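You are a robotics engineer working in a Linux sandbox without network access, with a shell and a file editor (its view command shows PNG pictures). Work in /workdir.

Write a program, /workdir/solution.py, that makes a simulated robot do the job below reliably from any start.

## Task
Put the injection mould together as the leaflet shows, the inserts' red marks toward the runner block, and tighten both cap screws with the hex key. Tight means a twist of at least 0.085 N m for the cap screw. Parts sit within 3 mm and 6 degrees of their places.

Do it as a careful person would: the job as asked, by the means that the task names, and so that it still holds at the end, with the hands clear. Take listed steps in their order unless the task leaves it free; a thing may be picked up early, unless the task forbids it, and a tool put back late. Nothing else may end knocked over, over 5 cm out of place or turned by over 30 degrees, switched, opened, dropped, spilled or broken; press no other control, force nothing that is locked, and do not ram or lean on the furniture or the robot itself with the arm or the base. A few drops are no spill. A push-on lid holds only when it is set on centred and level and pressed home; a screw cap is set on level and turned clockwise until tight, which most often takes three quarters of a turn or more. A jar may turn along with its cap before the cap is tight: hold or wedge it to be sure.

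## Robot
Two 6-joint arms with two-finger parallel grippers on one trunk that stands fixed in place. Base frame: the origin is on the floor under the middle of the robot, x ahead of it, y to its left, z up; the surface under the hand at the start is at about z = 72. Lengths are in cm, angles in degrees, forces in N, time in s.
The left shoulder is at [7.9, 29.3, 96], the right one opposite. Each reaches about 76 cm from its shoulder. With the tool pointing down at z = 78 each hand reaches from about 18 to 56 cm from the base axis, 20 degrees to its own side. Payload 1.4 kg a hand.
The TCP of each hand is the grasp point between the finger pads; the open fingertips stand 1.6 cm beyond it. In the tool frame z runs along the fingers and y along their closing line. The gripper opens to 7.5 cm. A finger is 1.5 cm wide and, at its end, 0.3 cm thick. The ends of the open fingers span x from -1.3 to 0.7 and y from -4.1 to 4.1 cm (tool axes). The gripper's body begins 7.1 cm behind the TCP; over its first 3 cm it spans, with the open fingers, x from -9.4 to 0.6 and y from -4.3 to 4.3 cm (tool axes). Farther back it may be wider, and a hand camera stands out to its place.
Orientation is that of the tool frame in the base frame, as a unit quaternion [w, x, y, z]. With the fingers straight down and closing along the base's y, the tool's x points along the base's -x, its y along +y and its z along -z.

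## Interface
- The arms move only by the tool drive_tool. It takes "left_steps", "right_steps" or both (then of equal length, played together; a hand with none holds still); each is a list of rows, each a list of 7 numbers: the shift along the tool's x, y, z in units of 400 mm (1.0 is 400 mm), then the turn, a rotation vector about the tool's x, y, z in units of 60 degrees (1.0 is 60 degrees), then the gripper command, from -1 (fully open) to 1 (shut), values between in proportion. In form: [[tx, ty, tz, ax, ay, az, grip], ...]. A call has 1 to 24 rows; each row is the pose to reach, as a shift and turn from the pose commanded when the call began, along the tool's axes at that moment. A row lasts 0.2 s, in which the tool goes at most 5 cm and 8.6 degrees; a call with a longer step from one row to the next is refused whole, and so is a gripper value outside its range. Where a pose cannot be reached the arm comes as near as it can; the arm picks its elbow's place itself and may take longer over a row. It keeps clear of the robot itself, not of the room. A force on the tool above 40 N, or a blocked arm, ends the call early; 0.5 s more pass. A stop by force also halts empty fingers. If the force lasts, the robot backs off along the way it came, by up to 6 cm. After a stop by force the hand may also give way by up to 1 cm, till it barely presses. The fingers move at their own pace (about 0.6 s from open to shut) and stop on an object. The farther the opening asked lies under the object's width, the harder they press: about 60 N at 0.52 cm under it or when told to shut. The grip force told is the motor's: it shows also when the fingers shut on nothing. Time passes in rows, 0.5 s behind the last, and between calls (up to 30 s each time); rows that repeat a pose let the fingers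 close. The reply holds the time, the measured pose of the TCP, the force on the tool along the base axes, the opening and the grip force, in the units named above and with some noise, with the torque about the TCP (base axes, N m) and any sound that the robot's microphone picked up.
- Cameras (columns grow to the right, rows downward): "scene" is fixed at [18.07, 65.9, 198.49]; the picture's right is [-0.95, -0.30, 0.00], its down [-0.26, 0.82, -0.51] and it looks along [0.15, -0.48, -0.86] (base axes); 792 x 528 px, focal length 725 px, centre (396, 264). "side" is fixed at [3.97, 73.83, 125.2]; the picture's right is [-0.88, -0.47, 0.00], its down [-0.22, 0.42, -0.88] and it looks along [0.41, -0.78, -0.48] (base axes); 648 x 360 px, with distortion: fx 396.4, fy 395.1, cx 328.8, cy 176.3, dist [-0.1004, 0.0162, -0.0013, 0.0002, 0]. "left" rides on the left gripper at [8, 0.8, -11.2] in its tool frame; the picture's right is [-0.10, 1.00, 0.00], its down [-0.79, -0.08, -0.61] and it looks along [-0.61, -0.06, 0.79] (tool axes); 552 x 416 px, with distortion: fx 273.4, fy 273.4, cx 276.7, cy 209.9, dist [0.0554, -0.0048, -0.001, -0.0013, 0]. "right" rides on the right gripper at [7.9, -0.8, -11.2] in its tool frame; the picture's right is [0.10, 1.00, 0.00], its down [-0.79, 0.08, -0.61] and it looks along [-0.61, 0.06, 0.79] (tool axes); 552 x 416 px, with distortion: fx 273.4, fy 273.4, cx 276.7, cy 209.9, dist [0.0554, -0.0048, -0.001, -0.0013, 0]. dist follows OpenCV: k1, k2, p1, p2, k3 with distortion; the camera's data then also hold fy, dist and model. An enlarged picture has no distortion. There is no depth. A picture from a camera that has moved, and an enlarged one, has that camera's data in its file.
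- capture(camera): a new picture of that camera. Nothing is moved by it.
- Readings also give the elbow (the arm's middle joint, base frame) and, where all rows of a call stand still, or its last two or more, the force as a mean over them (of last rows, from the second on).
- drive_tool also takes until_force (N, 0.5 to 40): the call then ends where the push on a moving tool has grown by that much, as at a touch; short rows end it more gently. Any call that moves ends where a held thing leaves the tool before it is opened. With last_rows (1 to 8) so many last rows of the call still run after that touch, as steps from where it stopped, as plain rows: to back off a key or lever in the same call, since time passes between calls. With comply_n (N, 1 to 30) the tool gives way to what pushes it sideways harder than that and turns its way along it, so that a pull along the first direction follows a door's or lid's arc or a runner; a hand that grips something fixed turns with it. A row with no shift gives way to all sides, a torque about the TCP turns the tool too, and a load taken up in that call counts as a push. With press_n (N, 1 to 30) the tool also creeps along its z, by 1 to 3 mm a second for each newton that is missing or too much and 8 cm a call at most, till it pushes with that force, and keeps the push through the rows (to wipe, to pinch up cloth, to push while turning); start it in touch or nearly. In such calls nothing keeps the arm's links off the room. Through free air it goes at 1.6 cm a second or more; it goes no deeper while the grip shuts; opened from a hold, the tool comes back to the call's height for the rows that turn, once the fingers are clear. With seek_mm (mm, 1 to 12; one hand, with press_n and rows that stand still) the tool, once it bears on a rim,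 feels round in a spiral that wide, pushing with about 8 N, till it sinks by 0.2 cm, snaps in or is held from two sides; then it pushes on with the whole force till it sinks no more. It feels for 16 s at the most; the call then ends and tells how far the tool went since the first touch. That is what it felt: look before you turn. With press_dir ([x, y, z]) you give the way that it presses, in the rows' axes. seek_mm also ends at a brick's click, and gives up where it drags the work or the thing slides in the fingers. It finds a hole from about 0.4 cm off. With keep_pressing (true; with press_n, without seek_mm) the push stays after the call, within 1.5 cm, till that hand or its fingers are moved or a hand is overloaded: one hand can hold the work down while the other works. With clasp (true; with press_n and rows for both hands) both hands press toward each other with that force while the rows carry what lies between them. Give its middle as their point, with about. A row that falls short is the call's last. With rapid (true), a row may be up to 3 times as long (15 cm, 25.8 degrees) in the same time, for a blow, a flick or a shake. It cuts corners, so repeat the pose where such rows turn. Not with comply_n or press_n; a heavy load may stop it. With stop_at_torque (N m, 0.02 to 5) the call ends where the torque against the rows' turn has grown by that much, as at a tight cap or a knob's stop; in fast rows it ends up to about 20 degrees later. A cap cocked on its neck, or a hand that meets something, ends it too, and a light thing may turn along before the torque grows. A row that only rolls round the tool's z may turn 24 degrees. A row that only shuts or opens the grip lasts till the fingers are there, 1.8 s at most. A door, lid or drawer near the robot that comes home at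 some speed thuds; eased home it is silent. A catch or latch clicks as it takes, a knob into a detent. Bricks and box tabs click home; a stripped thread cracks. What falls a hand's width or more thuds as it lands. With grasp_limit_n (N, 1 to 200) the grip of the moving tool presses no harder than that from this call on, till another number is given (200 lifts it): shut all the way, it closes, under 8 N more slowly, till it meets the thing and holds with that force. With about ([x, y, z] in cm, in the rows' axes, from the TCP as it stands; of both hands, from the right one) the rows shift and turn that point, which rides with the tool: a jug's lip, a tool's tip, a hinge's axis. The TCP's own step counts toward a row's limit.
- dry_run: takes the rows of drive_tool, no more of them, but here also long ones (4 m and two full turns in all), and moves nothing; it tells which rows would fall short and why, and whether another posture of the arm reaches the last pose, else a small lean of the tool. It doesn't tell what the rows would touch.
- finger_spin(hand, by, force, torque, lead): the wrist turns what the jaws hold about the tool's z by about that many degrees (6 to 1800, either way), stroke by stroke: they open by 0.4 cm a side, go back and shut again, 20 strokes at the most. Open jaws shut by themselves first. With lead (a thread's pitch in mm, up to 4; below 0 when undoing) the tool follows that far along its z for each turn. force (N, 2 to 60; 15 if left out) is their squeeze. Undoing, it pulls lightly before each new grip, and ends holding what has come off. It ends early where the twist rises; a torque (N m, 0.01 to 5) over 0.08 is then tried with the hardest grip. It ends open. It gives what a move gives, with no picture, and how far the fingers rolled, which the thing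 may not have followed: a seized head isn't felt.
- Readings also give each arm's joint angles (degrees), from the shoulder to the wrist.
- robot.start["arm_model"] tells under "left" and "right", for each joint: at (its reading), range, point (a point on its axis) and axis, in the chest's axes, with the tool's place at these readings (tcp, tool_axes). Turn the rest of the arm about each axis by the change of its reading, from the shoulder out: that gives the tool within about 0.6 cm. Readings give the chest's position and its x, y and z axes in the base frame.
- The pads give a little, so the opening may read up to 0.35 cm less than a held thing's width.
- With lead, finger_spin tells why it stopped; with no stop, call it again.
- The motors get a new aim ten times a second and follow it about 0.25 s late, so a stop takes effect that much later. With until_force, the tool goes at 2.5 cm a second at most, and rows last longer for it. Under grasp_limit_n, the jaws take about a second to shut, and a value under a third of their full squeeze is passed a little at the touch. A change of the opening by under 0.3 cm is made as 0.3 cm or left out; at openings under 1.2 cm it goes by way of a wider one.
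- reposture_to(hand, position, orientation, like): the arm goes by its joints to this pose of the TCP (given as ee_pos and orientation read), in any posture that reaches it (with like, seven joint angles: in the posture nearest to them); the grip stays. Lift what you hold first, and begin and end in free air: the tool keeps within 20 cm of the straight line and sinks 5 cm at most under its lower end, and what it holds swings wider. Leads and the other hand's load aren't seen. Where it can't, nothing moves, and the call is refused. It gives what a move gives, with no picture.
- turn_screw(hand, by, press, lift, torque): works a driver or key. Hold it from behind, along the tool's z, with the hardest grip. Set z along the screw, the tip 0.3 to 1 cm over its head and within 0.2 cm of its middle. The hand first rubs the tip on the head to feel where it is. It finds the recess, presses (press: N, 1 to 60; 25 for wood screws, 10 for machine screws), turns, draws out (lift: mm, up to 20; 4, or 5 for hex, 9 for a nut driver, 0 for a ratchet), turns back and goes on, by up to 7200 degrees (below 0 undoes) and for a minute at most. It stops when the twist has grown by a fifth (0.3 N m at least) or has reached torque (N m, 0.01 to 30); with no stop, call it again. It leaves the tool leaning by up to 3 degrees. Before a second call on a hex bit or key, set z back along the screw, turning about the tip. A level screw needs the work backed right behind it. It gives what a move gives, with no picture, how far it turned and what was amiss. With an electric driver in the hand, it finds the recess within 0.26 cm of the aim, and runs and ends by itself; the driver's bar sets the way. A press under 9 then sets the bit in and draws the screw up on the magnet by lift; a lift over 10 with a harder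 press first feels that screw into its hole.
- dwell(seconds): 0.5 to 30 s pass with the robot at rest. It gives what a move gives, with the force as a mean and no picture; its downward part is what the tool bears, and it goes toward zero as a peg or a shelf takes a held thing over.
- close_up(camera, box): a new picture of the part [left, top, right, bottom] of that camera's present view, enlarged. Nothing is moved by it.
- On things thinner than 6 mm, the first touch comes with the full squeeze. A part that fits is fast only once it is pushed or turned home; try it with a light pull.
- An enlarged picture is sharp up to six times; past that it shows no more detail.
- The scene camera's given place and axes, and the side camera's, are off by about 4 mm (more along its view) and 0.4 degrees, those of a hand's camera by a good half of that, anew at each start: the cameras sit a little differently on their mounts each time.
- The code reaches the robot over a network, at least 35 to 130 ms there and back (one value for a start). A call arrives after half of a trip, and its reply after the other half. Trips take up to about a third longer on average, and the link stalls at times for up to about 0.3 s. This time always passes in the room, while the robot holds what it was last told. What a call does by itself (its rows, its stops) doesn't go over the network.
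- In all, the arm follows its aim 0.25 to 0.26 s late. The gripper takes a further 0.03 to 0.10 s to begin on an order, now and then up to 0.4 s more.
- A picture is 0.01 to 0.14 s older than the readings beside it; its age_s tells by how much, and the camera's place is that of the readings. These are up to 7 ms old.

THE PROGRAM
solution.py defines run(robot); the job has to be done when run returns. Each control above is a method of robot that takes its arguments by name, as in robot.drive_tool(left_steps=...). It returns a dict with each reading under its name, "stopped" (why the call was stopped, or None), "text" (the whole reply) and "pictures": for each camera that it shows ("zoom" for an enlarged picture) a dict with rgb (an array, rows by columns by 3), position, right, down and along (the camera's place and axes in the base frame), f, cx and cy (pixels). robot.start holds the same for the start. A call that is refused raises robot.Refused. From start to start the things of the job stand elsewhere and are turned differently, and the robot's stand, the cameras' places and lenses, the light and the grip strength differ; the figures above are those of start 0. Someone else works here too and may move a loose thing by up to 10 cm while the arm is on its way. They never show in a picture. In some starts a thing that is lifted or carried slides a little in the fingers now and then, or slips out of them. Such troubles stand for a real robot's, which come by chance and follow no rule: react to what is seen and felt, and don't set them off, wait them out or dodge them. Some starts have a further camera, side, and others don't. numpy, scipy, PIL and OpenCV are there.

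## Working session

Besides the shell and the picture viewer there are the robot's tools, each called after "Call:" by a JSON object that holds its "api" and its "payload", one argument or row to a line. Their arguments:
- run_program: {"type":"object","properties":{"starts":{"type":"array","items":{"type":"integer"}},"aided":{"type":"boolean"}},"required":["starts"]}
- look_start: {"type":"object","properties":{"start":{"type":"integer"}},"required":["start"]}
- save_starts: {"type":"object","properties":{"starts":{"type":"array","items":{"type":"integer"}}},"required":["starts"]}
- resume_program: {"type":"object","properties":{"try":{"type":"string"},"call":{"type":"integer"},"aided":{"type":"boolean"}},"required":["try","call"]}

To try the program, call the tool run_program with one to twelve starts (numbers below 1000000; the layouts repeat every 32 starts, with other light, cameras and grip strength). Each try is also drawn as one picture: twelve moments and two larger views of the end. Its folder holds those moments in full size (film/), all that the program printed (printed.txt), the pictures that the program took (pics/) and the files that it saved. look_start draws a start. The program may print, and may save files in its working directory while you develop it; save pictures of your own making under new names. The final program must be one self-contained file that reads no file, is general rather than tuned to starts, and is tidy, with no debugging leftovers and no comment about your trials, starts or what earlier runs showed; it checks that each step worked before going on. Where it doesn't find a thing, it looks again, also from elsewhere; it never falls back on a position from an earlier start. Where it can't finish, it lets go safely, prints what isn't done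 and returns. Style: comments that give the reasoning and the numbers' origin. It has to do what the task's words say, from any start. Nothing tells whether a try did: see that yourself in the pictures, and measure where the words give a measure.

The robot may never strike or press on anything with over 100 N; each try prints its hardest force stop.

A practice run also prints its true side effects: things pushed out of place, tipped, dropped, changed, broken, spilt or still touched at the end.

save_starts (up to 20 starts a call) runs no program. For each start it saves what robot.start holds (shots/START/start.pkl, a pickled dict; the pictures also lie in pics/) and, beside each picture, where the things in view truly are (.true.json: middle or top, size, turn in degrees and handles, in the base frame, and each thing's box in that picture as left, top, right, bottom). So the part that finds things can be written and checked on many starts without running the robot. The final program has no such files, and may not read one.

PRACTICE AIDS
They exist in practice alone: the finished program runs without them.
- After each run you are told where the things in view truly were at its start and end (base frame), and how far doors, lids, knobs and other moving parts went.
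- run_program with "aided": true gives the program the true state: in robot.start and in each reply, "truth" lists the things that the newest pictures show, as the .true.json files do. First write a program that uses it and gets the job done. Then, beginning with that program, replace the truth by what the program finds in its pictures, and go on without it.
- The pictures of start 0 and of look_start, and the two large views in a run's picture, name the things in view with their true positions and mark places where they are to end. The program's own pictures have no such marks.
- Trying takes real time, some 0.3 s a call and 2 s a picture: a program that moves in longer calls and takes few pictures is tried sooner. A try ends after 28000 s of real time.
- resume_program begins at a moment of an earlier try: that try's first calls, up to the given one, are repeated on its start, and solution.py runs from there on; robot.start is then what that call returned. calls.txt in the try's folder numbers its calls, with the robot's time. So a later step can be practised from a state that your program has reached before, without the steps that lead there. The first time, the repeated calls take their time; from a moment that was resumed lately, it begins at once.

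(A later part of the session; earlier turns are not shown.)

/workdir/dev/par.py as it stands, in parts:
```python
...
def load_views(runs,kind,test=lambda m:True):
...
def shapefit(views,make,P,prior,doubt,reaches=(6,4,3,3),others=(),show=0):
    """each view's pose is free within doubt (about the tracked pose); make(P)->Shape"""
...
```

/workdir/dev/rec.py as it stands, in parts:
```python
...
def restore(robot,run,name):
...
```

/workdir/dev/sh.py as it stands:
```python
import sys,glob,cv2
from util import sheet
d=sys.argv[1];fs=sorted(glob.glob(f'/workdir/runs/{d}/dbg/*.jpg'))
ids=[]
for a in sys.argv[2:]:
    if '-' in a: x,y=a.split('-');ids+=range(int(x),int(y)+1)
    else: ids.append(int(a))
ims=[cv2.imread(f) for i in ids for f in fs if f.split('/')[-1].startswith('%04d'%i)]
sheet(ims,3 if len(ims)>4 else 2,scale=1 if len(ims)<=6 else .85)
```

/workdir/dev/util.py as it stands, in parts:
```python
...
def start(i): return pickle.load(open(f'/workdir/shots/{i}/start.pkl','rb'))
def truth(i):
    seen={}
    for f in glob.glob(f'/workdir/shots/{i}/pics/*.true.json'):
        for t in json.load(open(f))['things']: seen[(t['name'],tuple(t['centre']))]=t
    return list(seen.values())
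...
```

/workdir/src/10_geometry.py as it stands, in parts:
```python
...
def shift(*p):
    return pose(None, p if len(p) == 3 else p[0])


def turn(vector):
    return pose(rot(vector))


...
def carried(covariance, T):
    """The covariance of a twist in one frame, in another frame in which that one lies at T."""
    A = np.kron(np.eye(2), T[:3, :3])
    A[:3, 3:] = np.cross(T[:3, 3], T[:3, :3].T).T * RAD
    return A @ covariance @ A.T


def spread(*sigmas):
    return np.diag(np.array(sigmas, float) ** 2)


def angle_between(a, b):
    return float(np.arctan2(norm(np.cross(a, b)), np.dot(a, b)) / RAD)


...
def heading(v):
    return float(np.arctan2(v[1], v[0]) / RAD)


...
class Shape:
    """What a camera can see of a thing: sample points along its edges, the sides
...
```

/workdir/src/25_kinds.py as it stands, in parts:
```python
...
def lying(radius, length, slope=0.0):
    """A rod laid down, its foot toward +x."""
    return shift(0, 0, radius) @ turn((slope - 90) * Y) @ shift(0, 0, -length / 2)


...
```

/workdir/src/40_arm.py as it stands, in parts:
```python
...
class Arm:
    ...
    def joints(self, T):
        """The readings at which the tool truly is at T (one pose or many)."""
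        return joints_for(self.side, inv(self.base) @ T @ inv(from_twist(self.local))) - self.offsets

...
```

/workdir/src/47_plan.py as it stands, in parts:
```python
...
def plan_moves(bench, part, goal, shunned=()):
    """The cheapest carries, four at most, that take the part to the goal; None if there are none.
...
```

```bash
cd /workdir && grep -v "^    follow\|jerk" runs/022_start0/log.txt | cut -c1-170 | head -150
```

```text
brass sprue pin True [0.  0.  2.2]
runner block True [0.  0.  2.8]
cavity insert True [ 0.  -3.6  2.8]
cavity insert True [0.  3.6 2.8]
core pin True [0.85 4.3  3.9 ]
core pin True [-0.85 -4.3   3.9 ]
core pin True [ 0.85 -4.3   3.9 ]
core pin True [-0.85  4.3   3.9 ]
guide pillar True [ 1.6 -9.   3.4]
guide pillar True [1.6 9.  3.4]
guide pillar True [-1.6 -9.   3.4]
guide pillar True [-1.6  9.   3.4]
mould plate True [-0.07 -0.04  4.7 ]
cap screw False [-16.36 -23.74   0.09]
cap screw False [ 14.52 -32.53   0.38]
sprue bush False [ -7.37 -30.5    2.57]
locating ring False [-11.47 -48.81  -0.29]
hex key False [  0.83 -29.01   1.64]
> search
  look #1 right t=1202.6 ok=True 449/485 [-0.07 -0.02 -0.07  0.52 -0.27  0.13]
  track #2 cap screw True 0.85/137 [-0.14  0.01  0.09 -0.93  2.41 -0.02]
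  track #3 cap screw True 0.78/138 [ 0.   -0.   -0.02 -0.03  0.28 -0.  ]
    certainty cap screw 0.41 match 0.78 [-16.32 -23.8    0.19]
  track #4 cap screw True 0.85/139 [ 0.02 -0.05  0.04 -1.43  3.23  0.14]
  track #5 cap screw True 0.78/145 [-0.01  0.   -0.03 -0.06 -0.17  0.  ]
    certainty cap screw 0.58 match 0.78 [-16.41 -23.83   0.59]
  track #6 cap screw True 0.93/137 [ 0.29  0.29  0.05  8.95 -4.28  2.55]
  track #7 cap screw True 0.89/141 [ 0.01  0.    0.    0.1  -0.35 -0.01]
    certainty cap screw 0.89 match 0.89 [-16.32 -23.81   0.12]
  track #8 cap screw True 0.57/124 [-0.1   0.04 -0.06 -0.95  2.24  0.03]
  track #9 cap screw True 0.50/140 [ 0.02 -0.01 -0.04 -0.1  -0.07  0.  ]
    certainty cap screw 0.40 match 0.50 [-16.38 -23.85   0.3 ]
  track #10 cap screw True 0.60/105 [ 0.1  -0.18 -0.07 -3.89 -3.57 -0.66]
  track #11 cap screw True 0.52/142 [-0.   -0.01 -0.   -0.29  0.21 -0.03]
    certainty cap screw 0.52 match 0.52 [-16.4  -23.8    0.64]
  track #12 cap screw False 0.33/135 [0. 0. 0. 0. 0. 0.]
  track #13 cap screw False 0.19/139 [0. 0. 0. 0. 0. 0.]
  track #14 cap screw False 0.21/144 [0. 0. 0. 0. 0. 0.]
> second_look cap screw
  look #15 right t=1205.7 ok=True 437/448 [ 0.15  0.11 -0.04 -0.03  0.46 -0.05]
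  track #16 cap screw False 0.28/71 [0. 0. 0. 0. 0. 0.]
  track #17 cap screw False 0.49/73 [0. 0. 0. 0. 0. 0.]
  look #18 right t=1209.5 ok=True 185/194 [-0.18  0.02  0.28 -0.29 -0.21 -0.21]
  track #19 cap screw True 0.52/143 [-0.1  -0.1  -0.01 -2.49 -0.05 -0.17]
  track #20 cap screw True 0.51/142 [-0.01 -0.01 -0.    0.    0.01  0.  ]
    certainty cap screw 0.35 match 0.51 [ -7.5  -33.32   0.37]
  track #21 cap screw True 0.55/145 [-0.05  0.11 -0.07  2.85 -0.24  0.2 ]
  track #22 cap screw True 0.54/145 [-0.    0.    0.   -0.1  -0.19 -0.01]
    certainty cap screw 0.35 match 0.54 [ -7.97 -33.32   0.37]
  track #23 cap screw False 0.22/127 [0. 0. 0. 0. 0. 0.]
  track #24 cap screw False 0.16/130 [0. 0. 0. 0. 0. 0.]
  track #25 cap screw False 0.17/138 [0. 0. 0. 0. 0. 0.]
  track #26 cap screw False 0.46/138 [0. 0. 0. 0. 0. 0.]
  track #27 cap screw False 0.46/138 [0. 0. 0. 0. 0. 0.]
  look #28 right t=1217.3 ok=True 420/427 [ 0.1  -0.08 -0.3   0.21  0.36  0.13]
  track #29 cap screw False 0.22/152 [0. 0. 0. 0. 0. 0.]
  look #30 right t=1219.9 ok=True 592/650 [ 0.02 -0.04  0.17 -0.18 -0.06 -0.01]
  look #31 right t=1223.7 ok=True 306/336 [-0.28 -0.02 -0.09  0.26 -0.78  0.13]
  track #32 cap screw True 0.89/134 [ 0.02 -0.05  0.05 -2.52  4.3  -0.24]
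  track #33 cap screw True 0.89/136 [ 0.   -0.    0.01 -0.08  0.43  0.  ]
    certainty cap screw 0.89 match 0.89 [-16.34 -23.83   0.12]
  track #34 cap screw True 0.77/140 [ 0.   -0.03 -0.    0.11  3.19  0.05]
  track #35 cap screw True 0.74/145 [-0.02  0.01 -0.03  0.16  0.59 -0.  ]
    certainty cap screw 0.74 match 0.74 [-16.45 -23.91   0.59]
  track #36 cap screw True 0.57/138 [-0.11  0.08 -0.12  0.04  1.4   0.02]
  track #37 cap screw True 0.54/138 [ 0.01 -0.01 -0.03 -0.1   0.22  0.01]
    certainty cap screw 0.54 match 0.54 [-16.39 -23.88   0.22]
  track #38 cap screw True 0.56/142 [ 0.22  0.26  0.05 11.85  0.6   0.64]
  track #39 cap screw True 0.81/141 [-0.06  0.    0.02  0.27  1.53  0.01]
    certainty cap screw 0.81 match 0.81 [-16.39 -23.87   0.34]
  track #40 cap screw True 0.53/103 [-0.04 -0.1   0.   -2.62 -0.65 -0.41]
  track #41 cap screw True 0.50/142 [ 0.07  0.01 -0.05  0.09 -1.46 -0.02]
    certainty cap screw 0.50 match 0.50 [-16.44 -23.9    0.73]
  track #42 cap screw False 0.31/142 [0. 0. 0. 0. 0. 0.]
  track #43 cap screw False 0.31/139 [0. 0. 0. 0. 0. 0.]
  track #44 cap screw False 0.22/122 [0. 0. 0. 0. 0. 0.]
> second_look cap screw
  look #45 right t=1226.9 ok=True 376/447 [ 0.11  0.19  0.07  0.11  0.13 -0.19]
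  track #46 cap screw True 0.88/137 [ 0.02  0.    0.   -0.08  0.07  0.  ]
    certainty cap screw 0.88 match 0.88 [-16.35 -23.83   0.16]
  track #47 cap screw True 0.85/140 [-0.02  0.01  0.1   0.15  0.03 -0.  ]
    certainty cap screw 0.85 match 0.85 [-16.27 -23.76   0.15]
  track #48 cap screw True 0.82/138 [ 0.02  0.    0.    0.23 -0.15  0.  ]
    certainty cap screw 0.81 match 0.82 [-16.33 -23.82   0.16]
  track #49 cap screw True 0.79/142 [-0.01 -0.    0.1  -0.12  0.11 -0.  ]
    certainty cap screw 0.79 match 0.79 [-16.26 -23.74   0.17]
  track #50 cap screw False 0.64/14 [0. 0. 0. 0. 0. 0.]
  track #51 cap screw False 0.67/12 [0. 0. 0. 0. 0. 0.]
  track #52 cap screw True 0.81/130 [-0.01 -0.   -0.07 -0.02 -0.01 -0.  ]
    certainty cap screw 0.46 match 0.81 [-16.25 -23.76  -0.27]
  track #53 cap screw True 0.69/137 [ 0.02  0.03  0.02 -1.18  0.22 -0.  ]
    certainty cap screw 0.62 match 0.69 [-16.15 -23.75  -0.22]
  track #54 cap screw False 0.32/132 [0. 0. 0. 0. 0. 0.]
  track #55 cap screw False 0.27/131 [0. 0. 0. 0. 0. 0.]
  track #56 cap screw False 0.26/138 [0. 0. 0. 0. 0. 0.]
  track #57 cap screw False 0.32/139 [0. 0. 0. 0. 0. 0.]
PART brass sprue pin [0.  0.  2.2] [ -2.  -25.1   0.1] 0 0 0
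PART runner block [0.  0.  2.8] [-13.7 -21.5   1.6] 0 0 0
PART cavity insert [ 0.  -3.6  2.8] [-14.9 -39.3   1.6] 0 0 -17
PART cavity insert [0.  3.6 2.8] [-14.9 -32.1   1.6] 0 0 163
PART core pin [0.85 4.3  3.9 ] [ 10.15 -18.9    2.6 ] 0 0 0
PART core pin [-0.85 -4.3   3.9 ] [  8.45 -27.5    2.6 ] 0 0 0
PART core pin [ 0.85 -4.3   3.9 ] [ 10.15 -27.5    2.6 ] 0 0 0
PART core pin [-0.85  4.3   3.9 ] [  8.45 -18.9    2.6 ] 0 0 0
PART guide pillar [ 1.6 -9.   3.4] [ -7.9 -34.5   0.2] 0 0 0
PART guide pillar [1.6 9.  3.4] [ -7.9 -16.5   0.2] 0 0 0
PART guide pillar [-1.6 -9.   3.4] [-11.1 -34.5   0.2] 0 0 0
PART guide pillar [-1.6  9.   3.4] [-11.1 -16.5   0.2] 0 0 0
PART mould plate [-0.07 -0.04  4.7 ] [-13.17  13.46   4.  ] 0 0 0
PART cap screw [-16.34 -23.83   0.14] [-30.94   8.67  -0.26] 70 85 0
PART cap screw [ 14.52 -32.53   0.38] [-0.08 -0.03 -0.02] 83 85 0
PART sprue bush [ -7.37 -30.5    2.57] [ 0.13  0.   -0.03] 0 0 0
PART locating ring [-11.47 -48.81  -0.29] [-0.07  0.19  0.01] 1 0 0
['brass sprue pin off [ -2.  -25.1   0.1] tilt 0/0 yaw 0', 'runner block off [-13.7 -21.5   1.6] tilt 0/0 yaw 0', 'cavity insert off [-14.9 -39.3   1.6] tilt 0/0 yaw -17'
CHECKPOINT found call 970
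STEP 13 cap screw
> take cap screw
  look #58 right t=1235.1 ok=True 273/279 [ 0.32  0.06 -0.13 -0.62  0.68  0.2 ]
  track #59 cap screw False 0.46/100 [0. 0. 0. 0. 0. 0.]
PRINT the cap screw isn't where it was
> recover cap screw
  look #60 right t=1238.1 ok=True 243/250 [ 0.04 -0.04  0.02 -0.1  -0.07 -0.1 ]
  track #61 cap screw False 0.28/120 [0. 0. 0. 0. 0. 0.]
  track #62 cap screw True 0.84/108 [-0.16 -0.12 -0.05 -2.01  2.35 -0.14]
  track #63 cap screw True 0.72/119 [-0.03 -0.01 -0.01 -0.22  1.27  0.02]
    certainty cap screw 0.72 match 0.72 [-16.42 -23.74   0.07]
  track #64 cap screw False 0.49/110 [0. 0. 0. 0. 0. 0.]
  track #65 cap screw False 0.23/106 [0. 0. 0. 0. 0. 0.]
  track #66 cap screw False 0.16/108 [0. 0. 0. 0. 0. 0.]
  track #67 cap screw False 0.24/115 [0. 0. 0. 0. 0. 0.]
  track #68 cap screw False 0.16/120 [0. 0. 0. 0. 0. 0.]
  track #69 cap screw False 0.30/83 [0. 0. 0. 0. 0. 0.]
> search
  look #70 right t=1241.4 ok=True 288/298 [-0.28 -0.23  0.09  0.24 -0.37  0.06]
  track #71 cap screw True 0.90/63 [ 0.04 -0.05 -0.01 -1.67 -0.17 -0.26]
  track #72 cap screw True 0.76/137 [-0.19 -0.03  0.   -0.79  4.92  0.06]
    certainty cap screw 0.76 match 0.76 [-16.4  -23.74   0.09]
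  track #73 cap screw True 0.83/76 [-0.04  0.06  0.19  0.95  0.6  -0.05]
  track #74 cap screw False 0.49/137 [0. 0. 0. 0. 0. 0.]
  track #75 cap screw True 0.62/50 [-0.04 -0.06 -0.11 -1.37 -0.23  0.2 ]
  track #76 cap screw False 0.37/133 [0. 0. 0. 0. 0. 0.]
  track #77 cap screw True 0.50/84 [-0.1   0.08 -0.48  1.   -0.53  0.02]
  track #78 cap screw False 0.33/141 [0. 0. 0. 0. 0. 0.]
  track #79 cap screw True 0.55/83 [-0.09  0.44 -0.36 10.29  2.14  1.69]
  track #80 cap screw False 0.35/141 [0. 0. 0. 0. 0. 0.]
  track #81 cap screw False 0.29/69 [0. 0. 0. 0. 0. 0.]
  track #82 cap screw False 0.08/97 [0. 0. 0. 0. 0. 0.]
  track #83 cap screw False 0.31/74 [0. 0. 0. 0. 0. 0.]
  look #84 right t=1245.1 ok=True 203/213 [-0.06  0.1   0.07 -0.12 -0.26 -0.11]
  track #85 cap screw True 0.84/141 [-0.27 -0.09 -0.   -0.76  7.68 -0.01]
```

```bash
cd /workdir && ./p dev/sh.py 022_start0 7 15 46 47 58 59; grep -n "^>\|^<\|PRINT\|STEP" runs/022_start0/log.txt | cut -c1-150 | awk '{printf "%s | ", $0} END {print ""}' | cut -c1-3500
```

```text
19:> search | 40:> second_look cap screw | 83:> second_look cap screw | 123:STEP 13 cap screw | 124:> take cap screw | 128:PRINT the cap screw isn't where it was | 129:> recover cap screw | 142:> search | 175:> second_look cap screw | 213:> take cap screw | 217:PRINT the cap screw isn't where it was | 218:> recover cap screw | 243:> search | 262:> second_look cap screw | 301:> take cap screw | 325:> lay_down | 331:> let_go | 335:> take cap screw | 345:PRINT the cap screw isn't where it was | 346:> recover cap screw | 356:> search | 365:> second_look cap screw | 400:> take cap screw | 415:> lay_down | 421:> let_go | 425:> take cap screw | 442:> lay_down | 448:> let_go | 452:> take cap screw | 474:> lay_down | 480:> let_go | 484:> take cap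 screw | 512:> lay_down | 518:> let_go | 522:> take cap screw | 544:> lay_down | 550:> let_go | 554:> take cap screw | 574:> lay_down | 580:> let_go | 584:> take cap screw | 600:> lay_down | 606:> let_go | 610:> take cap screw | 622:> lay_down | 628:> let_go | 
```

View /tmp/a.png

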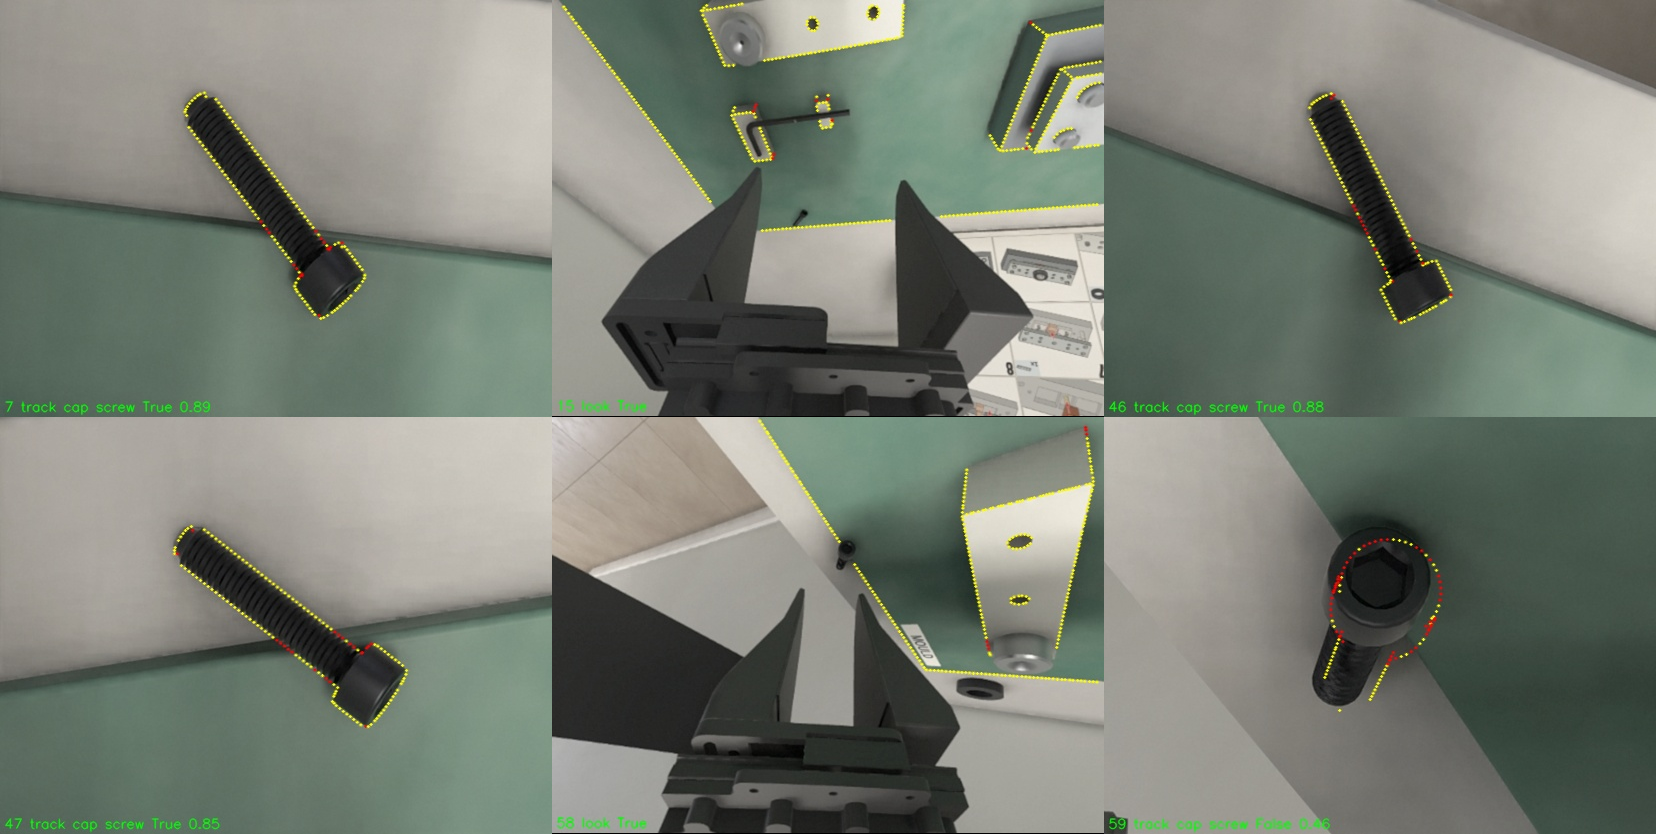

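```bash
cd /workdir && sed -n 400,470p runs/022_start0/log.txt | cut -c1-150 | grep -v jerk; cat > /tmp/t.py <<'E'
from rec import *
from t_plan import brief
class R: start=start(0);Refused=Exception
b=restore(R(),'022_start0','found')
s=[p for p in b.parts if p.kind is SCREW]
def show(m):
    if m is None: print(None);return
    for x in m:
        B,E=x.begin@x.grasp.G,x.end@x.grasp.G
        print('  ',x.arm.name,SCREW.grasps.index(x.grasp),'from',x.begin[:3,3],round(heading(x.begin[:3,2])),x.arm.joints(B).round(),'to',x.end[:3,3],round(heading(x.end[:3,2])),x.arm.joints(E).round())
for p in s:
  for g in (STEPS[13][1],STEPS[14][1]):
    t=time.time();m=plan_moves(b,p,g);print(time.time()-t);show(m)
E
./p /tmp/t.py
```

```text
> take cap screw
    follow 18 [-63.91 -39.49  31.64   9.23 -22.2  -85.21] err [-0.01 -0.49  0.33 -0.09 -0.01  0.5 ] tip [-0.13  0.01  0.03]
    follow 22 [-68.76  41.37 -10.83 -40.09   5.1   12.56] err [ 0.16 -0.62  0.29 -0.31 -0.2  -0.16] tip [ 0.13 -0.04  0.31]
  look #248 left t=1379.3 ok=True 431/450 [-0.1  -0.09 -0.07  0.05  0.04  0.07]
  track #249 cap screw True 0.72/134 [-0.18  0.03  0.02  0.6   2.18  0.02]
    follow 5 [ 0.07  5.02 -1.88 -0.37 -0.07  0.67] err [ 0.02 -0.17  0.55 -1.14 -0.04  0.03] tip [ 0.11 -0.1  -0.06]
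  track #250 cap screw True 0.69/144 [-0.22  0.06 -0.12  0.05  2.78  0.  ]
    follow 3 [ 0.13  2.67 -1.32 -0.01 -0.12 -0.1 ] err [ 0.05 -0.11 -0.06  0.29  0.01 -0.39] tip [0.01 0.08 0.09]
  track #251 cap screw True 0.69/134 [-0.27 -0.05 -0.05 -0.13  2.75 -0.  ]
    follow 1 [-0.16  0.35 -0.11 -0.4  -0.01  0.37] err [ 0.06 -0.34  0.07  0.3   0.01 -0.17] tip [0.   0.08 0.19]
  track #252 cap screw True 0.66/132 [-0.27 -0.07 -0.02  0.01  2.55  0.  ]
    follow 1 [-0.2   0.42  0.09 -0.73  0.06  0.31] err [ 0.11 -0.42 -0.08  0.73  0.04 -0.21] tip [-0.    0.14  0.3 ]
  track #253 cap screw True 0.70/134 [-0.27 -0.04  0.01 -0.03  2.64 -0.  ]
    follow 5 [ 0.06 -4.67 -1.39  6.05 -0.01 -0.06] err [-0.01  0.03 -0.09  0.09 -0.01  0.06] tip [ 0.   -0.02  0.01]
  track #254 cap screw True 0.96/28 [ 0.03 -0.06 -0.02 -0.64 -0.18 -0.01]
> lay_down
    follow 11 [-0.94  2.55 -5.29 11.86 10.31 62.35] err [-0.03  0.01  0.09  0.11 -0.1  -0.35] tip [-0.13  0.06 -0.04]
  look #255 left t=1392.6 ok=True 399/411 [-0.09  0.05  0.06 -0.1   0.16 -0.01]
  track #256 cap screw True 0.96/28 [ 0.03 -0.06 -0.02 -0.61 -0.18 -0.  ]
    follow 6 [-0.24  3.88  1.41 -5.59  0.24  0.54] err [ 0.13  0.27 -0.03 -0.21 -0.14 -0.14] tip [ 0.04  0.04 -0.17]
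  look #257 left t=1395.0 ok=True 252/268 [ 0.08 -0.06 -0.05  0.02 -0.09  0.07]
> let_go
    follow 5 [ 0.06 -4.42 -1.44  5.85 -0.   -0.06] err [-0.01  0.03  0.08 -0.23  0.02 -0.04] tip [ 0.02 -0.02 -0.05]
  look #258 left t=1400.6 ok=True 343/358 [ 0.03 -0.02  0.01  0.03 -0.03  0.1 ]
  track #259 cap screw True 0.74/154 [-0.1  -0.01  0.15 -0.03  1.63 -0.  ]
> take cap screw
    follow 22 [ 69.19 -45.59  19.91  22.6  -14.81 -74.6 ] err [ 0.02 -0.46 -0.07  0.38  0.22  0.1 ] tip [-0.14  0.01  0.21]
    follow 28 [ 72.23  67.35 -58.23  -0.44  -0.33 -12.16] err [ 0.04 -0.84  0.52  0.04  0.12  0.06] tip [-0.07  0.02  0.45]
  look #260 right t=1414.8 ok=True 360/367 [-0.13  0.03  0.07  0.48 -0.28 -0.22]
  track #261 cap screw True 0.81/139 [-0.03  0.02 -0.01  0.11 -0.23  0.01]
    follow 5 [-0.18  2.31  1.46 -3.56  0.32 -0.04] err [ 0.05 -0.31  0.94 -0.33  0.   -0.07] tip [-0.22 -0.17 -0.1 ]
  track #262 cap screw True 0.74/140 [-0.04  0.1  -0.06  0.1  -0.12  0.01]
  track #263 cap screw True 0.70/140 [-0.1   0.06  0.    0.1   0.05  0.01]
    follow 3 [ 0.04  2.48 -1.78  0.06  0.08  0.12] err [-0.05 -0.82  1.11 -0.01  0.01  0.08] tip [-0.19 -0.26  0.26]
  track #264 cap screw True 0.75/138 [-0.1   0.01 -0.03  0.15 -0.05  0.01]
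    follow 2 [ 0.1   1.49 -2.12  0.25 -0.05  0.01] err [ 0.09 -0.86  1.02  0.54 -0.05 -0.01] tip [-0.36 -0.31  0.38]
  track #265 cap screw True 0.81/135 [-0.06  0.05  0.06  0.1  -0.08  0.01]
    follow 2 [-0.06  1.36 -1.8  -0.28  0.04  0.08] err [ 0.03 -0.98  0.98  0.57 -0.05 -0.17] tip [-0.3  -0.28  0.48]
  track #266 cap screw True 0.76/136 [ 0.   -0.02 -0.02 -0.19 -0.14 -0.02]
    follow 5 [-0.05 -3.33 -1.71  5.04 -0.01  0.05] err [-0.01 -0.26  0.9  -0.65  0.02  0.05] tip [-0.08 -0.09 -0.17]
  track #267 cap screw True 0.95/37 [-0.03 -0.02 -0.01 -0.48  0.46 -0.01]
> lay_down
    follow 6 [  9.74 -10.53  19.21 -10.47  -1.89  20.18] err [-0.04 -0.4   1.09 -0.42  0.19 -0.28] tip [-0.24 -0.26 -0.1 ]
  look #268 right t=1428.7 ok=True 232/242 [ 0.03 -0.06  0.02 -0.03  0.03  0.15]
  track #269 cap screw True 0.95/37 [-0.03 -0.02 -0.01 -0.46  0.46 -0.01]
    follow 6 [ 0.19  3.91  0.15 -4.37 -0.21  0.26] err [ 0.07 -0.61  0.64 -0.44 -0.01  0.14] tip [-0.03  0.02  0.17]
  look #270 right t=1431.1 ok=True 149/162 [ 0.04 -0.09 -0.04 -0.   -0.06  0.01]
> let_go
    follow 5 [-0.05 -3.91 -1.33  5.24 -0.    0.05] err [-0.05 -0.3   0.79 -0.58  0.    0.05] tip [-0.05 -0.14 -0.1 ]
  look #271 right t=1436.2 ok=True 231/241 [-0.02  0.11  0.01 -0.01  0.14 -0.1 ]
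  track #272 cap screw True 0.79/149 [-0.08  0.04 -0.03 -0.08  1.25 -0.01]
> take cap screw
    follow 3 [-0.05  1.28 -2.43  1.45 -0.07 -0.71] err [ 0.11 -0.5   0.85 -0.33  0.05  0.21] tip [-0.18 -0.14  0.04]
  look #273 right t=1439.1 ok=True 228/240 [-0.06 -0.05  0.01  0.06 -0.15  0.08]
  track #274 cap screw True 0.77/137 [-0.07  0.   -0.02 -0.04 -0.63 -0.  ]
    follow 4 [-0.04  2.24  1.15 -3.9   0.05 -0.24] err [ 0.06 -0.03  0.73 -0.33 -0.04  0.14] tip [-0.18 -0.24 -0.22]
  track #275 cap screw True 0.75/135 [-0.06 -0.01  0.02  0.07  0.22  0.01]
  track #276 cap screw True 0.75/136 [-0.04 -0.01  0.01 -0.02  0.09 -0.  ]
    follow 2 [-0.07  0.9  -2.91  3.09  0.   -0.06] err [ 0.01 -0.65  1.15 -0.98  0.01  0.06] tip [-0.05 -0.06 -0.01]
  track #277 cap screw True 0.77/142 [-0.04 -0.03 -0.04 -0.09  0.07 -0.01]
    follow 3 [-0.01  2.1  -0.05 -1.6  -0.01 -0.14] err [ 0.   -0.41  0.25 -0.51  0.    0.14] tip [0.12 0.17 0.15]
  track #278 cap screw True 0.75/135 [-0.06 -0.02  0.04  0.01  0.04  0.  ]
    follow 1 [-0.02  0.13  0.56 -0.05 -0.   -0.1 ] err [ 0.03 -0.17 -0.5  -0.07  0.    0.1 ] tip [0.21 0.35 0.24]
  track #279 cap screw True 0.75/135 [-0.05 -0.   -0.03 -0.01  0.11 -0.  ]
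    follow 2 [-0.04  0.01  1.07 -0.27 -0.   -0.1 ] err [ 0.02 -0.59 -0.03 -0.71  0.1   0.11] tip [0.26 0.47 0.31]
  track #280 cap screw True 0.77/150 [-0.2   0.03 -0.12 -0.08 -0.   -0.01]
  track #281 cap screw True 0.73/137 [-0.09  0.02  0.07  0.12 -0.08  0.01]
0.1449120044708252
   right 0 from [-17.51 -25.17  -0.52] 49 [ -12.   27.  137.   38.  -23. -110.] to [ 0.  -7.   2.8] 0 [ 43.  32. 129.  15. -42.  98.]
0.10578274726867676
   right 0 from [-17.51 -25.17  -0.52] 49 [ -12.   27.  137.   38.  -23. -110.] to [0.  7.  2.8] 0 [ 16.  63.  68.  70.  33. -49.]
0.13051319122314453
   right 0 from [ 16.01 -33.66   0.16] 143 [-14.  43. 113. -18. -17. -12.] to [ 0.  -7.   2.8] 0 [ 43.  32. 129.  15. -42.  98.]
0.10396623611450195
   right 0 from [ 16.01 -33.66   0.16] 143 [-14.  43. 113. -18. -17. -12.] to [0.  7.  2.8] 0 [ 16.  63.  68.  70.  33. -49.]
```

```bash
cd /workdir && cat dev/par.py | sed -n 1,96p; ./p dev/sh.py 022_start0 249 252 254 259 261 267
```

```text
from lib import *
from scipy.optimize import least_squares
def parfit(views,T0s,make,P,firm=None,cam=None,rounds=4,first=50,names=None):
    """views: list of View; T0s: body pose per view; make(P)->Shape; each view's body pose is free"""
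    P=dict(P);names=names or list(P);Ts=list(T0s)
    for it in range(rounds):
        sh=make(P);rows=[]
        for i,v in enumerate(views):
            b=Body(sh,Ts[i],weights(2,2,2,4,4,4) if firm is None else firm)
            if it==0 and first:
                d,sc=best_shift(v,[Outline(v,b,[])],first);b.T=shift(v.T[:3,:2]@d/v.scale(b.T[:3,3]))@b.T
            fit(v,[b],None,reach=14 if it==0 else 6);Ts[i]=b.T
            o=v.outlines[0];o.search(8 if it<2 else 3);gaps,tr=o.residuals(4 if it<2 else 1.2);_,Jb=o.slopes()
            eye=at(inv(b.T),v.T[:3,3]);E0=sh.seen_from(eye)
            idx=np.array([np.abs(E0[:,:3]-e[:3]).sum(1).argmin() for e in o.edges]);Jp=[]
            for n in names:
                Q=dict(P);Q[n]+=1e-5;E1=make(Q).seen_from(eye)
                if len(E1)!=len(E0): Q[n]-=2e-5;E1=make(Q).seen_from(eye);sg=-1
                else: sg=1
                Jp.append(((E1[idx,:3]-E0[idx,:3])*sg/1e-5*Jb[:,:3]).sum(1))
            rows.append((np.array(Jp).T,Jb,gaps,tr,b))
        H=np.eye(len(names))*1.;g=np.zeros(len(names))
        for Jp,Jb,gaps,tr,b in rows:
            A=(Jb.T*tr)@Jb+b.firm;Bm=(Jp.T*tr)@Jb;H+=(Jp.T*tr)@Jp-Bm@np.linalg.solve(A,Bm.T);g+=(Jp.T*tr)@gaps-Bm@np.linalg.solve(A,(Jb.T*tr)@gaps)
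        d=np.linalg.solve(H,g);sd=np.sqrt(np.diag(np.linalg.inv(H)))
        for n,x in zip(names,d): P[n]+=x
    print({n:'%.3f+-%.3f'%(P[n],s) for n,s in zip(names,sd)},[round(r[4].match,2) for r in rows])
    return P,Ts
def logs(run,tag):
    out=[]
    for f in sorted(glob.glob(f'/workdir/runs/{run}_start*/log.pkl')):
        s=int(f.split('start')[1].split('/')[0]);out+=[(s,View(l[2]),l) for l in pickle.load(open(f,'rb')) if l[0]==tag]
    return out
def tpose(s,name,k=0):
    t=sorted([t for t in truth(s) if t['name']==name],key=lambda t:t['centre'][0])[k]
    return pose(rot(t['yaw']*Z),np.array(t['centre'])-[0,0,t['size'][2]/2])
def parfit2(views,model,P,prior,reaches=(20,12,8,5,4,3,3),quiet=False):
    """model(P,i)->(Shape,T); prior: name->sigma (names not listed stay fixed)"""
    P0=dict(P);P=dict(P);names=list(prior)
    for reach in reaches:
        H=np.diag([1/prior[n]**2 for n in names]);g=H@np.array([P0[n]-P[n] for n in names]);ms=[]
        for i,v in enumerate(views):
            sh,T=model(P,i);b=Body(sh,T);o=Outline(v,b,[]);v.outlines=[o]
            if not len(o.edges): continue
            o.search(reach);gaps,tr=o.residuals(max(1,reach*.4));o.good=(np.abs(gaps)<1.3)&(tr>.25);ms.append(round(o.good.mean(),2))
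            eye=at(inv(T),v.T[:3,3]);E0=sh.seen_from(eye);idx=np.array([np.abs(E0[:,:3]-e[:3]).sum(1).argmin() for e in o.edges]);J=[]
            u0=v.project(at(T,E0[idx,:3]))
            for n in names:
                for e in(1e-4,-1e-4):
                    Q=dict(P);Q[n]+=e;s1,T1=model(Q,i);E1=s1.seen_from(at(inv(T1),v.T[:3,3]))
                    if len(E1)==len(E0): break
                J.append(((v.project(at(T1,E1[idx,:3]))-u0)*o.direction).sum(1)/e)
            J=np.array(J).T;H+=(J.T*tr)@J;g+=(J.T*tr)@gaps
        d=np.linalg.solve(H,g);sd=np.sqrt(np.diag(np.linalg.inv(H)))
        for n,x in zip(names,d): P[n]+=x
    if not quiet: print(' '.join('%s=%.3f(%.3f)'%(n,P[n],s) for n,s in zip(names,sd)));print('match',[float(m) for m in ms])
    return P
from util import loadpic
def pic_files(d):
    calls=[int(l.split()[0]) for l in open(d+'/calls.txt') if l.split()[-1] in('capture','close_up')]
    fs=sorted(glob.glob(d+'/pics/*.png'),key=lambda f:int(f.split('/')[-1].split('_')[0]))
    return dict(zip(calls[::-1],fs[::-1]))
def load_views(runs,kind,test=lambda m:True):
    out=[]
    for d in [d for r in runs for d in sorted(glob.glob(f'/workdir/runs/{r}*'))]:
        if not glob.glob(d+'/views.pkl'): continue
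        last=None;files=pic_files(d)
        for m in sorted(pickle.load(open(d+'/views.pkl','rb')),key=lambda m:(m['call'] or 0,-m.get('match',0))):
            if m['kind']==kind and m['call']!=last and test(m):
                f=[files[m['call']]] if m['call'] in files else None;last=m['call']
                if not f: continue
                v=View(loadpic(f[0]),m['T']);v.hiders=[Body(hand_shape(round(m['opening'],1)),m['hiders'][0],.12)];v.meta=m;v.run=d[-11:];out.append(v)
    return out
def shapefit(views,make,P,prior,doubt,reaches=(6,4,3,3),others=(),show=0):
    """each view's pose is free within doubt (about the tracked pose); make(P)->Shape"""
    P0=dict(P);P=dict(P);names=list(prior);tie=np.linalg.inv(doubt);Ts=[v.meta['P'] for v in views]
    for reach in reaches:
        H=np.diag([1/prior[n]**2 for n in names]);g=H@np.array([P0[n]-P[n] for n in names]);ms=[];sh=make(P);back=[]
        for i,v in enumerate(views):
            b=Body(sh,Ts[i]);o=Outline(v,b,list(others));v.outlines=[o]
            if len(o.edges)<10: continue
            o.search(reach);gaps,tr=o.residuals(max(1,reach*.4));o.good=(np.abs(gaps)<1.3)&(tr>.25);ms.append(o.good.mean())
            Jb=o.slopes()[1];eye=at(inv(b.T),v.T[:3,3]);E0=sh.seen_from(eye);idx=np.array([np.abs(E0[:,:3]-e[:3]).sum(1).argmin() for e in o.edges]);J=[]
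            for n in names:
                for e in(1e-5,-1e-5):
                    Q=dict(P);Q[n]+=e;E1=make(Q).seen_from(eye)
                    if len(E1)==len(E0): break
                J.append(((E1[idx,:3]-E0[idx,:3])/e*Jb[:,:3]).sum(1))
            J=np.array(J).T;A=(Jb.T*tr)@Jb+tie;B=(J.T*tr)@Jb;gb=(Jb.T*tr)@gaps-tie@twist(inv(v.meta['P'])@Ts[i])
            H+=(J.T*tr)@J-B@np.linalg.solve(A,B.T);g+=(J.T*tr)@gaps-B@np.linalg.solve(A,gb);back.append((i,A,B,gb))
        d=np.linalg.solve(H,g);sd=np.sqrt(np.diag(np.linalg.inv(H)))
        for n,x in zip(names,d): P[n]+=x
        for i,A,B,gb in back: Ts[i]=Ts[i]@from_twist(np.linalg.solve(A,gb-B.T@d))
    print(len(views),' '.join('%s=%.3f(%.3f)'%(n,P[n],s) for n,s in zip(names,sd)),'match %.2f'%np.mean(ms))
    if show: sheet([draw(v) for v in views[::max(1,len(views)//show)][:show]],3)
    return P,Ts
```

View /tmp/a.png

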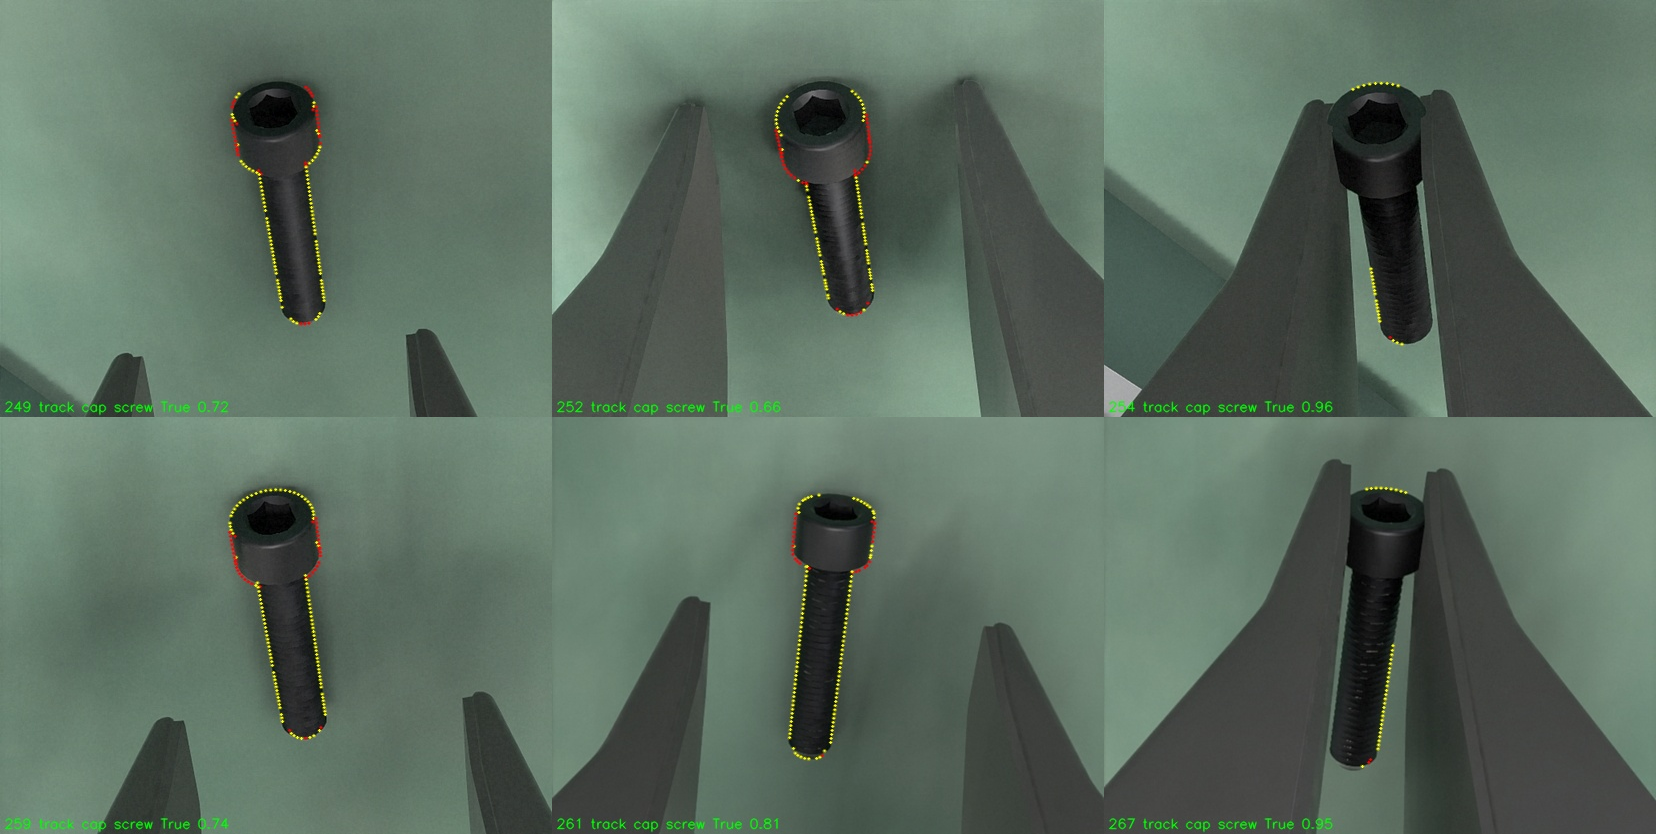

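```bash
cd /workdir && cat > /tmp/t.py <<'E'
from par import *
vs=load_views(['022_start0'],'cap screw',lambda m:m['ok'] and m['match']>.7 and not m['held'])
def make(P):
    s=Shape(black=True).rod(P['r'],(0,0,P['z0']+P['c']),(0,0,3.1),1).rod(P['R'],(0,0,3.1+P['b']),(0,0,P['top']-P['c2']),1)
    return s.rim(P['r']-P['c'],P['z0']).rim(P['r'],P['z0']+P['c']).rim(P['R'],3.1+P['b']).rim(P['R'],P['top']-P['c2']).rim(P['R']-P['c2'],P['top'])
P=dict(r=.29,z0=0,c=.07,R=.5,top=3.7,c2=.04,b=0.0)
P,Ts=shapefit(vs[::2],make,P,dict(r=.05,z0=.2,c=.05,R=.05,top=.1,c2=.02),spread(.15,.15,.15,4,4,4),reaches=(8,6,4,3,3),show=6)
for v,T in list(zip(vs[::2],Ts))[::3]: print(at(T,[0,0,3.4]),at(T,[0,0,P['z0']]),round(angle_between(Z,T[:3,2]),1))
E
./p /tmp/t.py
```

```text
43 r=0.298(0.000) z0=-0.056(0.007) c=0.000(0.002) R=0.482(0.001) top=3.647(0.002) c2=-0.001(0.001) match 0.84
[-15.35 -22.72   0.51] [-17.41 -25.13  -0.88] 66.3
[-15.45 -22.62   0.6 ] [-17.49 -25.09  -0.7 ] 67.9
[-15.34 -22.61   0.15] [-17.45 -25.19  -0.78] 74.5
[-15.4  -22.6    0.14] [-17.52 -25.15  -0.83] 73.8
[-4.57 17.48  0.62] [-1.64 15.7   0.19] 82.9
[-4.68 16.38  0.64] [-1.74 18.11  0.09] 81.0
[-10.91  16.21   0.63] [-9.21 19.17  0.08] 80.9
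[-11.07  16.21   0.64] [-9.35 19.17  0.13] 81.5
[-11.01  16.36   0.61] [-9.3  19.31  0.07] 81.1
[-11.19  16.03   0.64] [-9.48 19.    0.14] 81.6
[-11.21  16.15   0.59] [-9.52 19.11  0.06] 81.1
[-11.12  16.1    0.63] [-9.42 19.06  0.11] 81.4
[-11.05  16.1    0.64] [-9.35 19.06  0.11] 81.0
[-11.15  16.29   0.64] [-9.45 19.25  0.1 ] 81.0
[-10.99  16.3    0.61] [-9.28 19.26  0.07] 80.9
```

View /tmp/a.png

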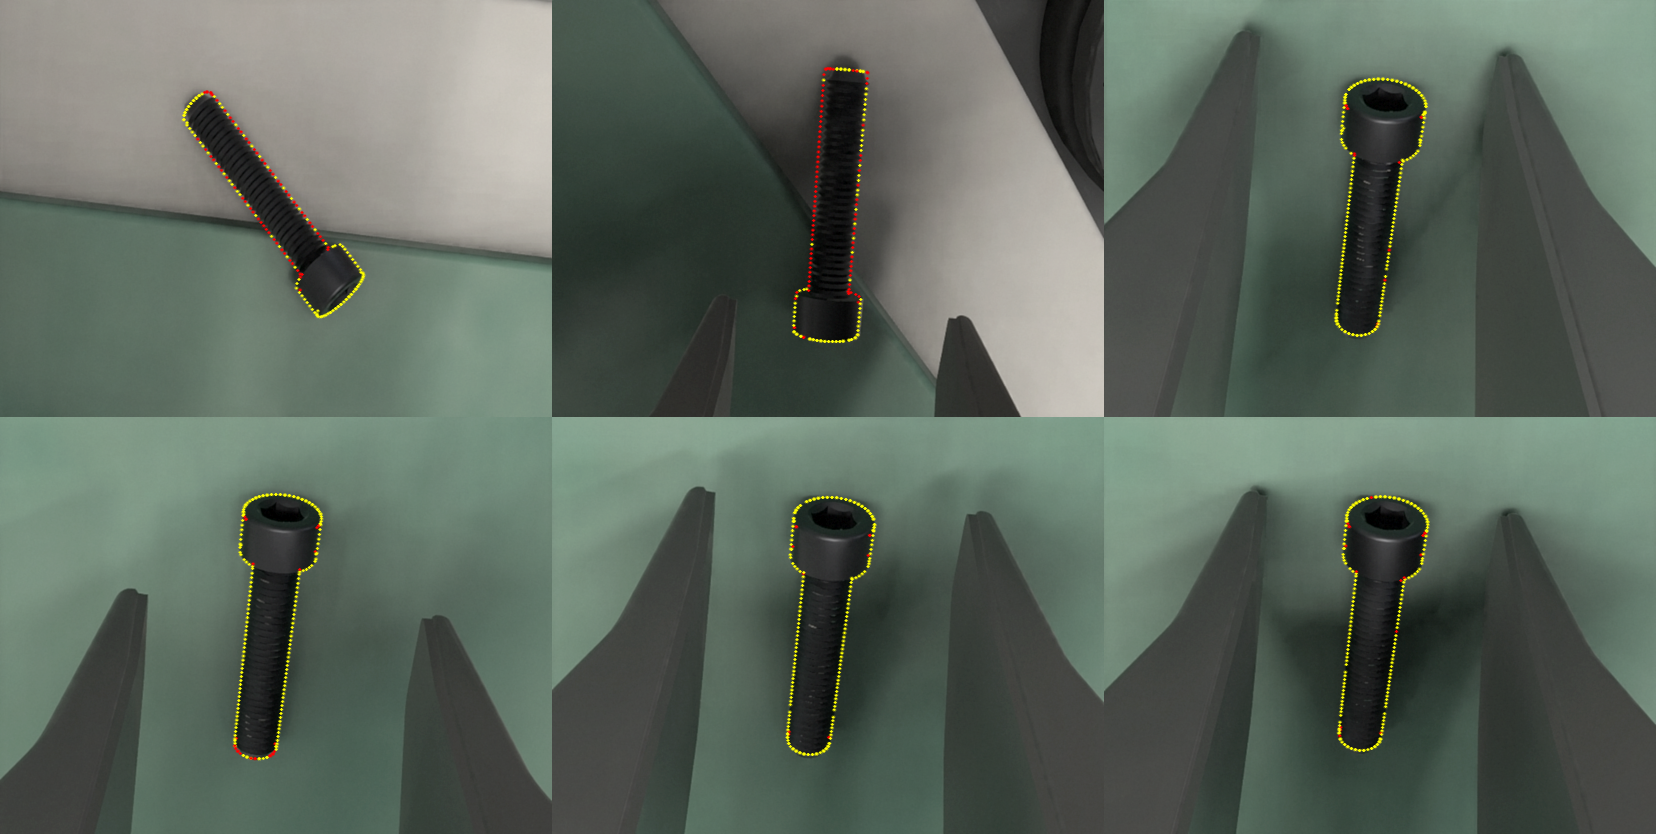

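```bash
cd /workdir && cat > /tmp/t.py <<'E'
from par import *
print([(t['size'],t['centre'][2],t['tilt']) for i in range(10) for t in truth(i) if t['name']=='cap screw'])
vs=load_views(['022_start0','019_start0','020_start0','019_start15','020_start15'],'cap screw',lambda m:m['ok'] and m['match']>.68 and not m['held'] and abs(m['P'][0,3])<15.5 and abs(m['P'][1,3])<41)
for v in vs:
    T=v.meta['P'];h=heading(T[:3,2]);L=turn((h+180)*Z)@lying(0.4,3.7,4.2);m=at(T,[0,0,1.85]);eye=v.T[:3,3];m2=m+(eye-m)/(eye-m)[2]*(.4-m[2])
    v.meta['P']=shift(m2[0],m2[1],0)@L
def make(P):
    s=Shape(black=True).rod(P['r'],(0,0,P['z0']+P['c']),(0,0,3.1),1).rod(P['R'],(0,0,3.1+P['b']),(0,0,P['top']-P['c2']),1)
    return s.rim(P['r']-P['c'],P['z0']).rim(P['r'],P['z0']+P['c']).rim(P['R'],3.1+P['b']).rim(P['R'],P['top']-P['c2']).rim(P['R']-P['c2'],P['top'])
P=dict(r=.29,z0=0,c=.07,R=.5,top=3.7,c2=.04,b=0.0)
ang=np.array([angle_between(v.T[:3,3]-v.meta['P'][:3,3],v.meta['P'][:3,2]) for v in vs]);print(np.sort(ang).round())
D=carried(spread(.2,.2,.03,.3,.3,3),inv(lying(0.4,3.7,4.2)))
for sel in (ang<45,(ang>45)&(ang<70),ang>70,ang>0):
  if sel.sum(): P1,Ts=shapefit([v for v,s in zip(vs,sel) if s][:30],make,P,dict(r=.05,z0=.2,c=.005,R=.05,top=.1,c2=.005),D,reaches=(8,6,4,3,3),show=6)
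E
./p /tmp/t.py
```

```text
[([1.0, 1.0, 3.7], 73.2, 85), ([1.0, 1.0, 3.7], 73.2, 85), ([1.0, 1.0, 3.7], 73.2, 85), ([1.0, 1.0, 3.7], 73.2, 85), ([1.0, 1.0, 3.7], 73.2, 85), ([1.0, 1.0, 3.7], 73.2, 85), ([1.0, 1.0, 3.7], 72.4, 86), ([1.0, 1.0, 3.7], 73.2, 85), ([1.0, 1.0, 3.7], 73.2, 85), ([1.0, 1.0, 3.7], 73.2, 85)]
[ 34.  34.  36.  40.  41.  48.  48.  48.  48.  48.  48.  48.  48.  48.  48.  48.  49.  49.  49.  49.  49.  49.  49.  49.  49.  49.  49.  49.  49.  49.  49.  49.  49.
  49.  49.  49.  50.  50.  50.  50.  50.  50.  50.  50.  50.  50.  50.  50.  50.  51.  51.  51.  53.  53.  54.  54.  54.  54.  54.  54.  54.  55.  55.  55.  55.  55.
  60.  60.  60.  60.  61.  67.  67.  67.  68.  70.  72.  78.  79.  85.  90.  96.  99. 100. 110. 116. 116. 118.]
5 r=0.302(0.001) z0=0.112(0.012) c=0.062(0.005) R=0.486(0.001) top=3.687(0.006) c2=0.010(0.002) match 0.88
30 r=0.298(0.000) z0=0.073(0.005) c=0.064(0.003) R=0.486(0.001) top=3.713(0.002) c2=0.016(0.001) match 0.79
12 r=0.283(0.001) z0=0.003(0.005) c=0.068(0.004) R=0.482(0.001) top=3.699(0.004) c2=0.024(0.003) match 0.58
30 r=0.298(0.000) z0=0.051(0.005) c=0.072(0.003) R=0.486(0.001) top=3.692(0.002) c2=0.009(0.001) match 0.82
```

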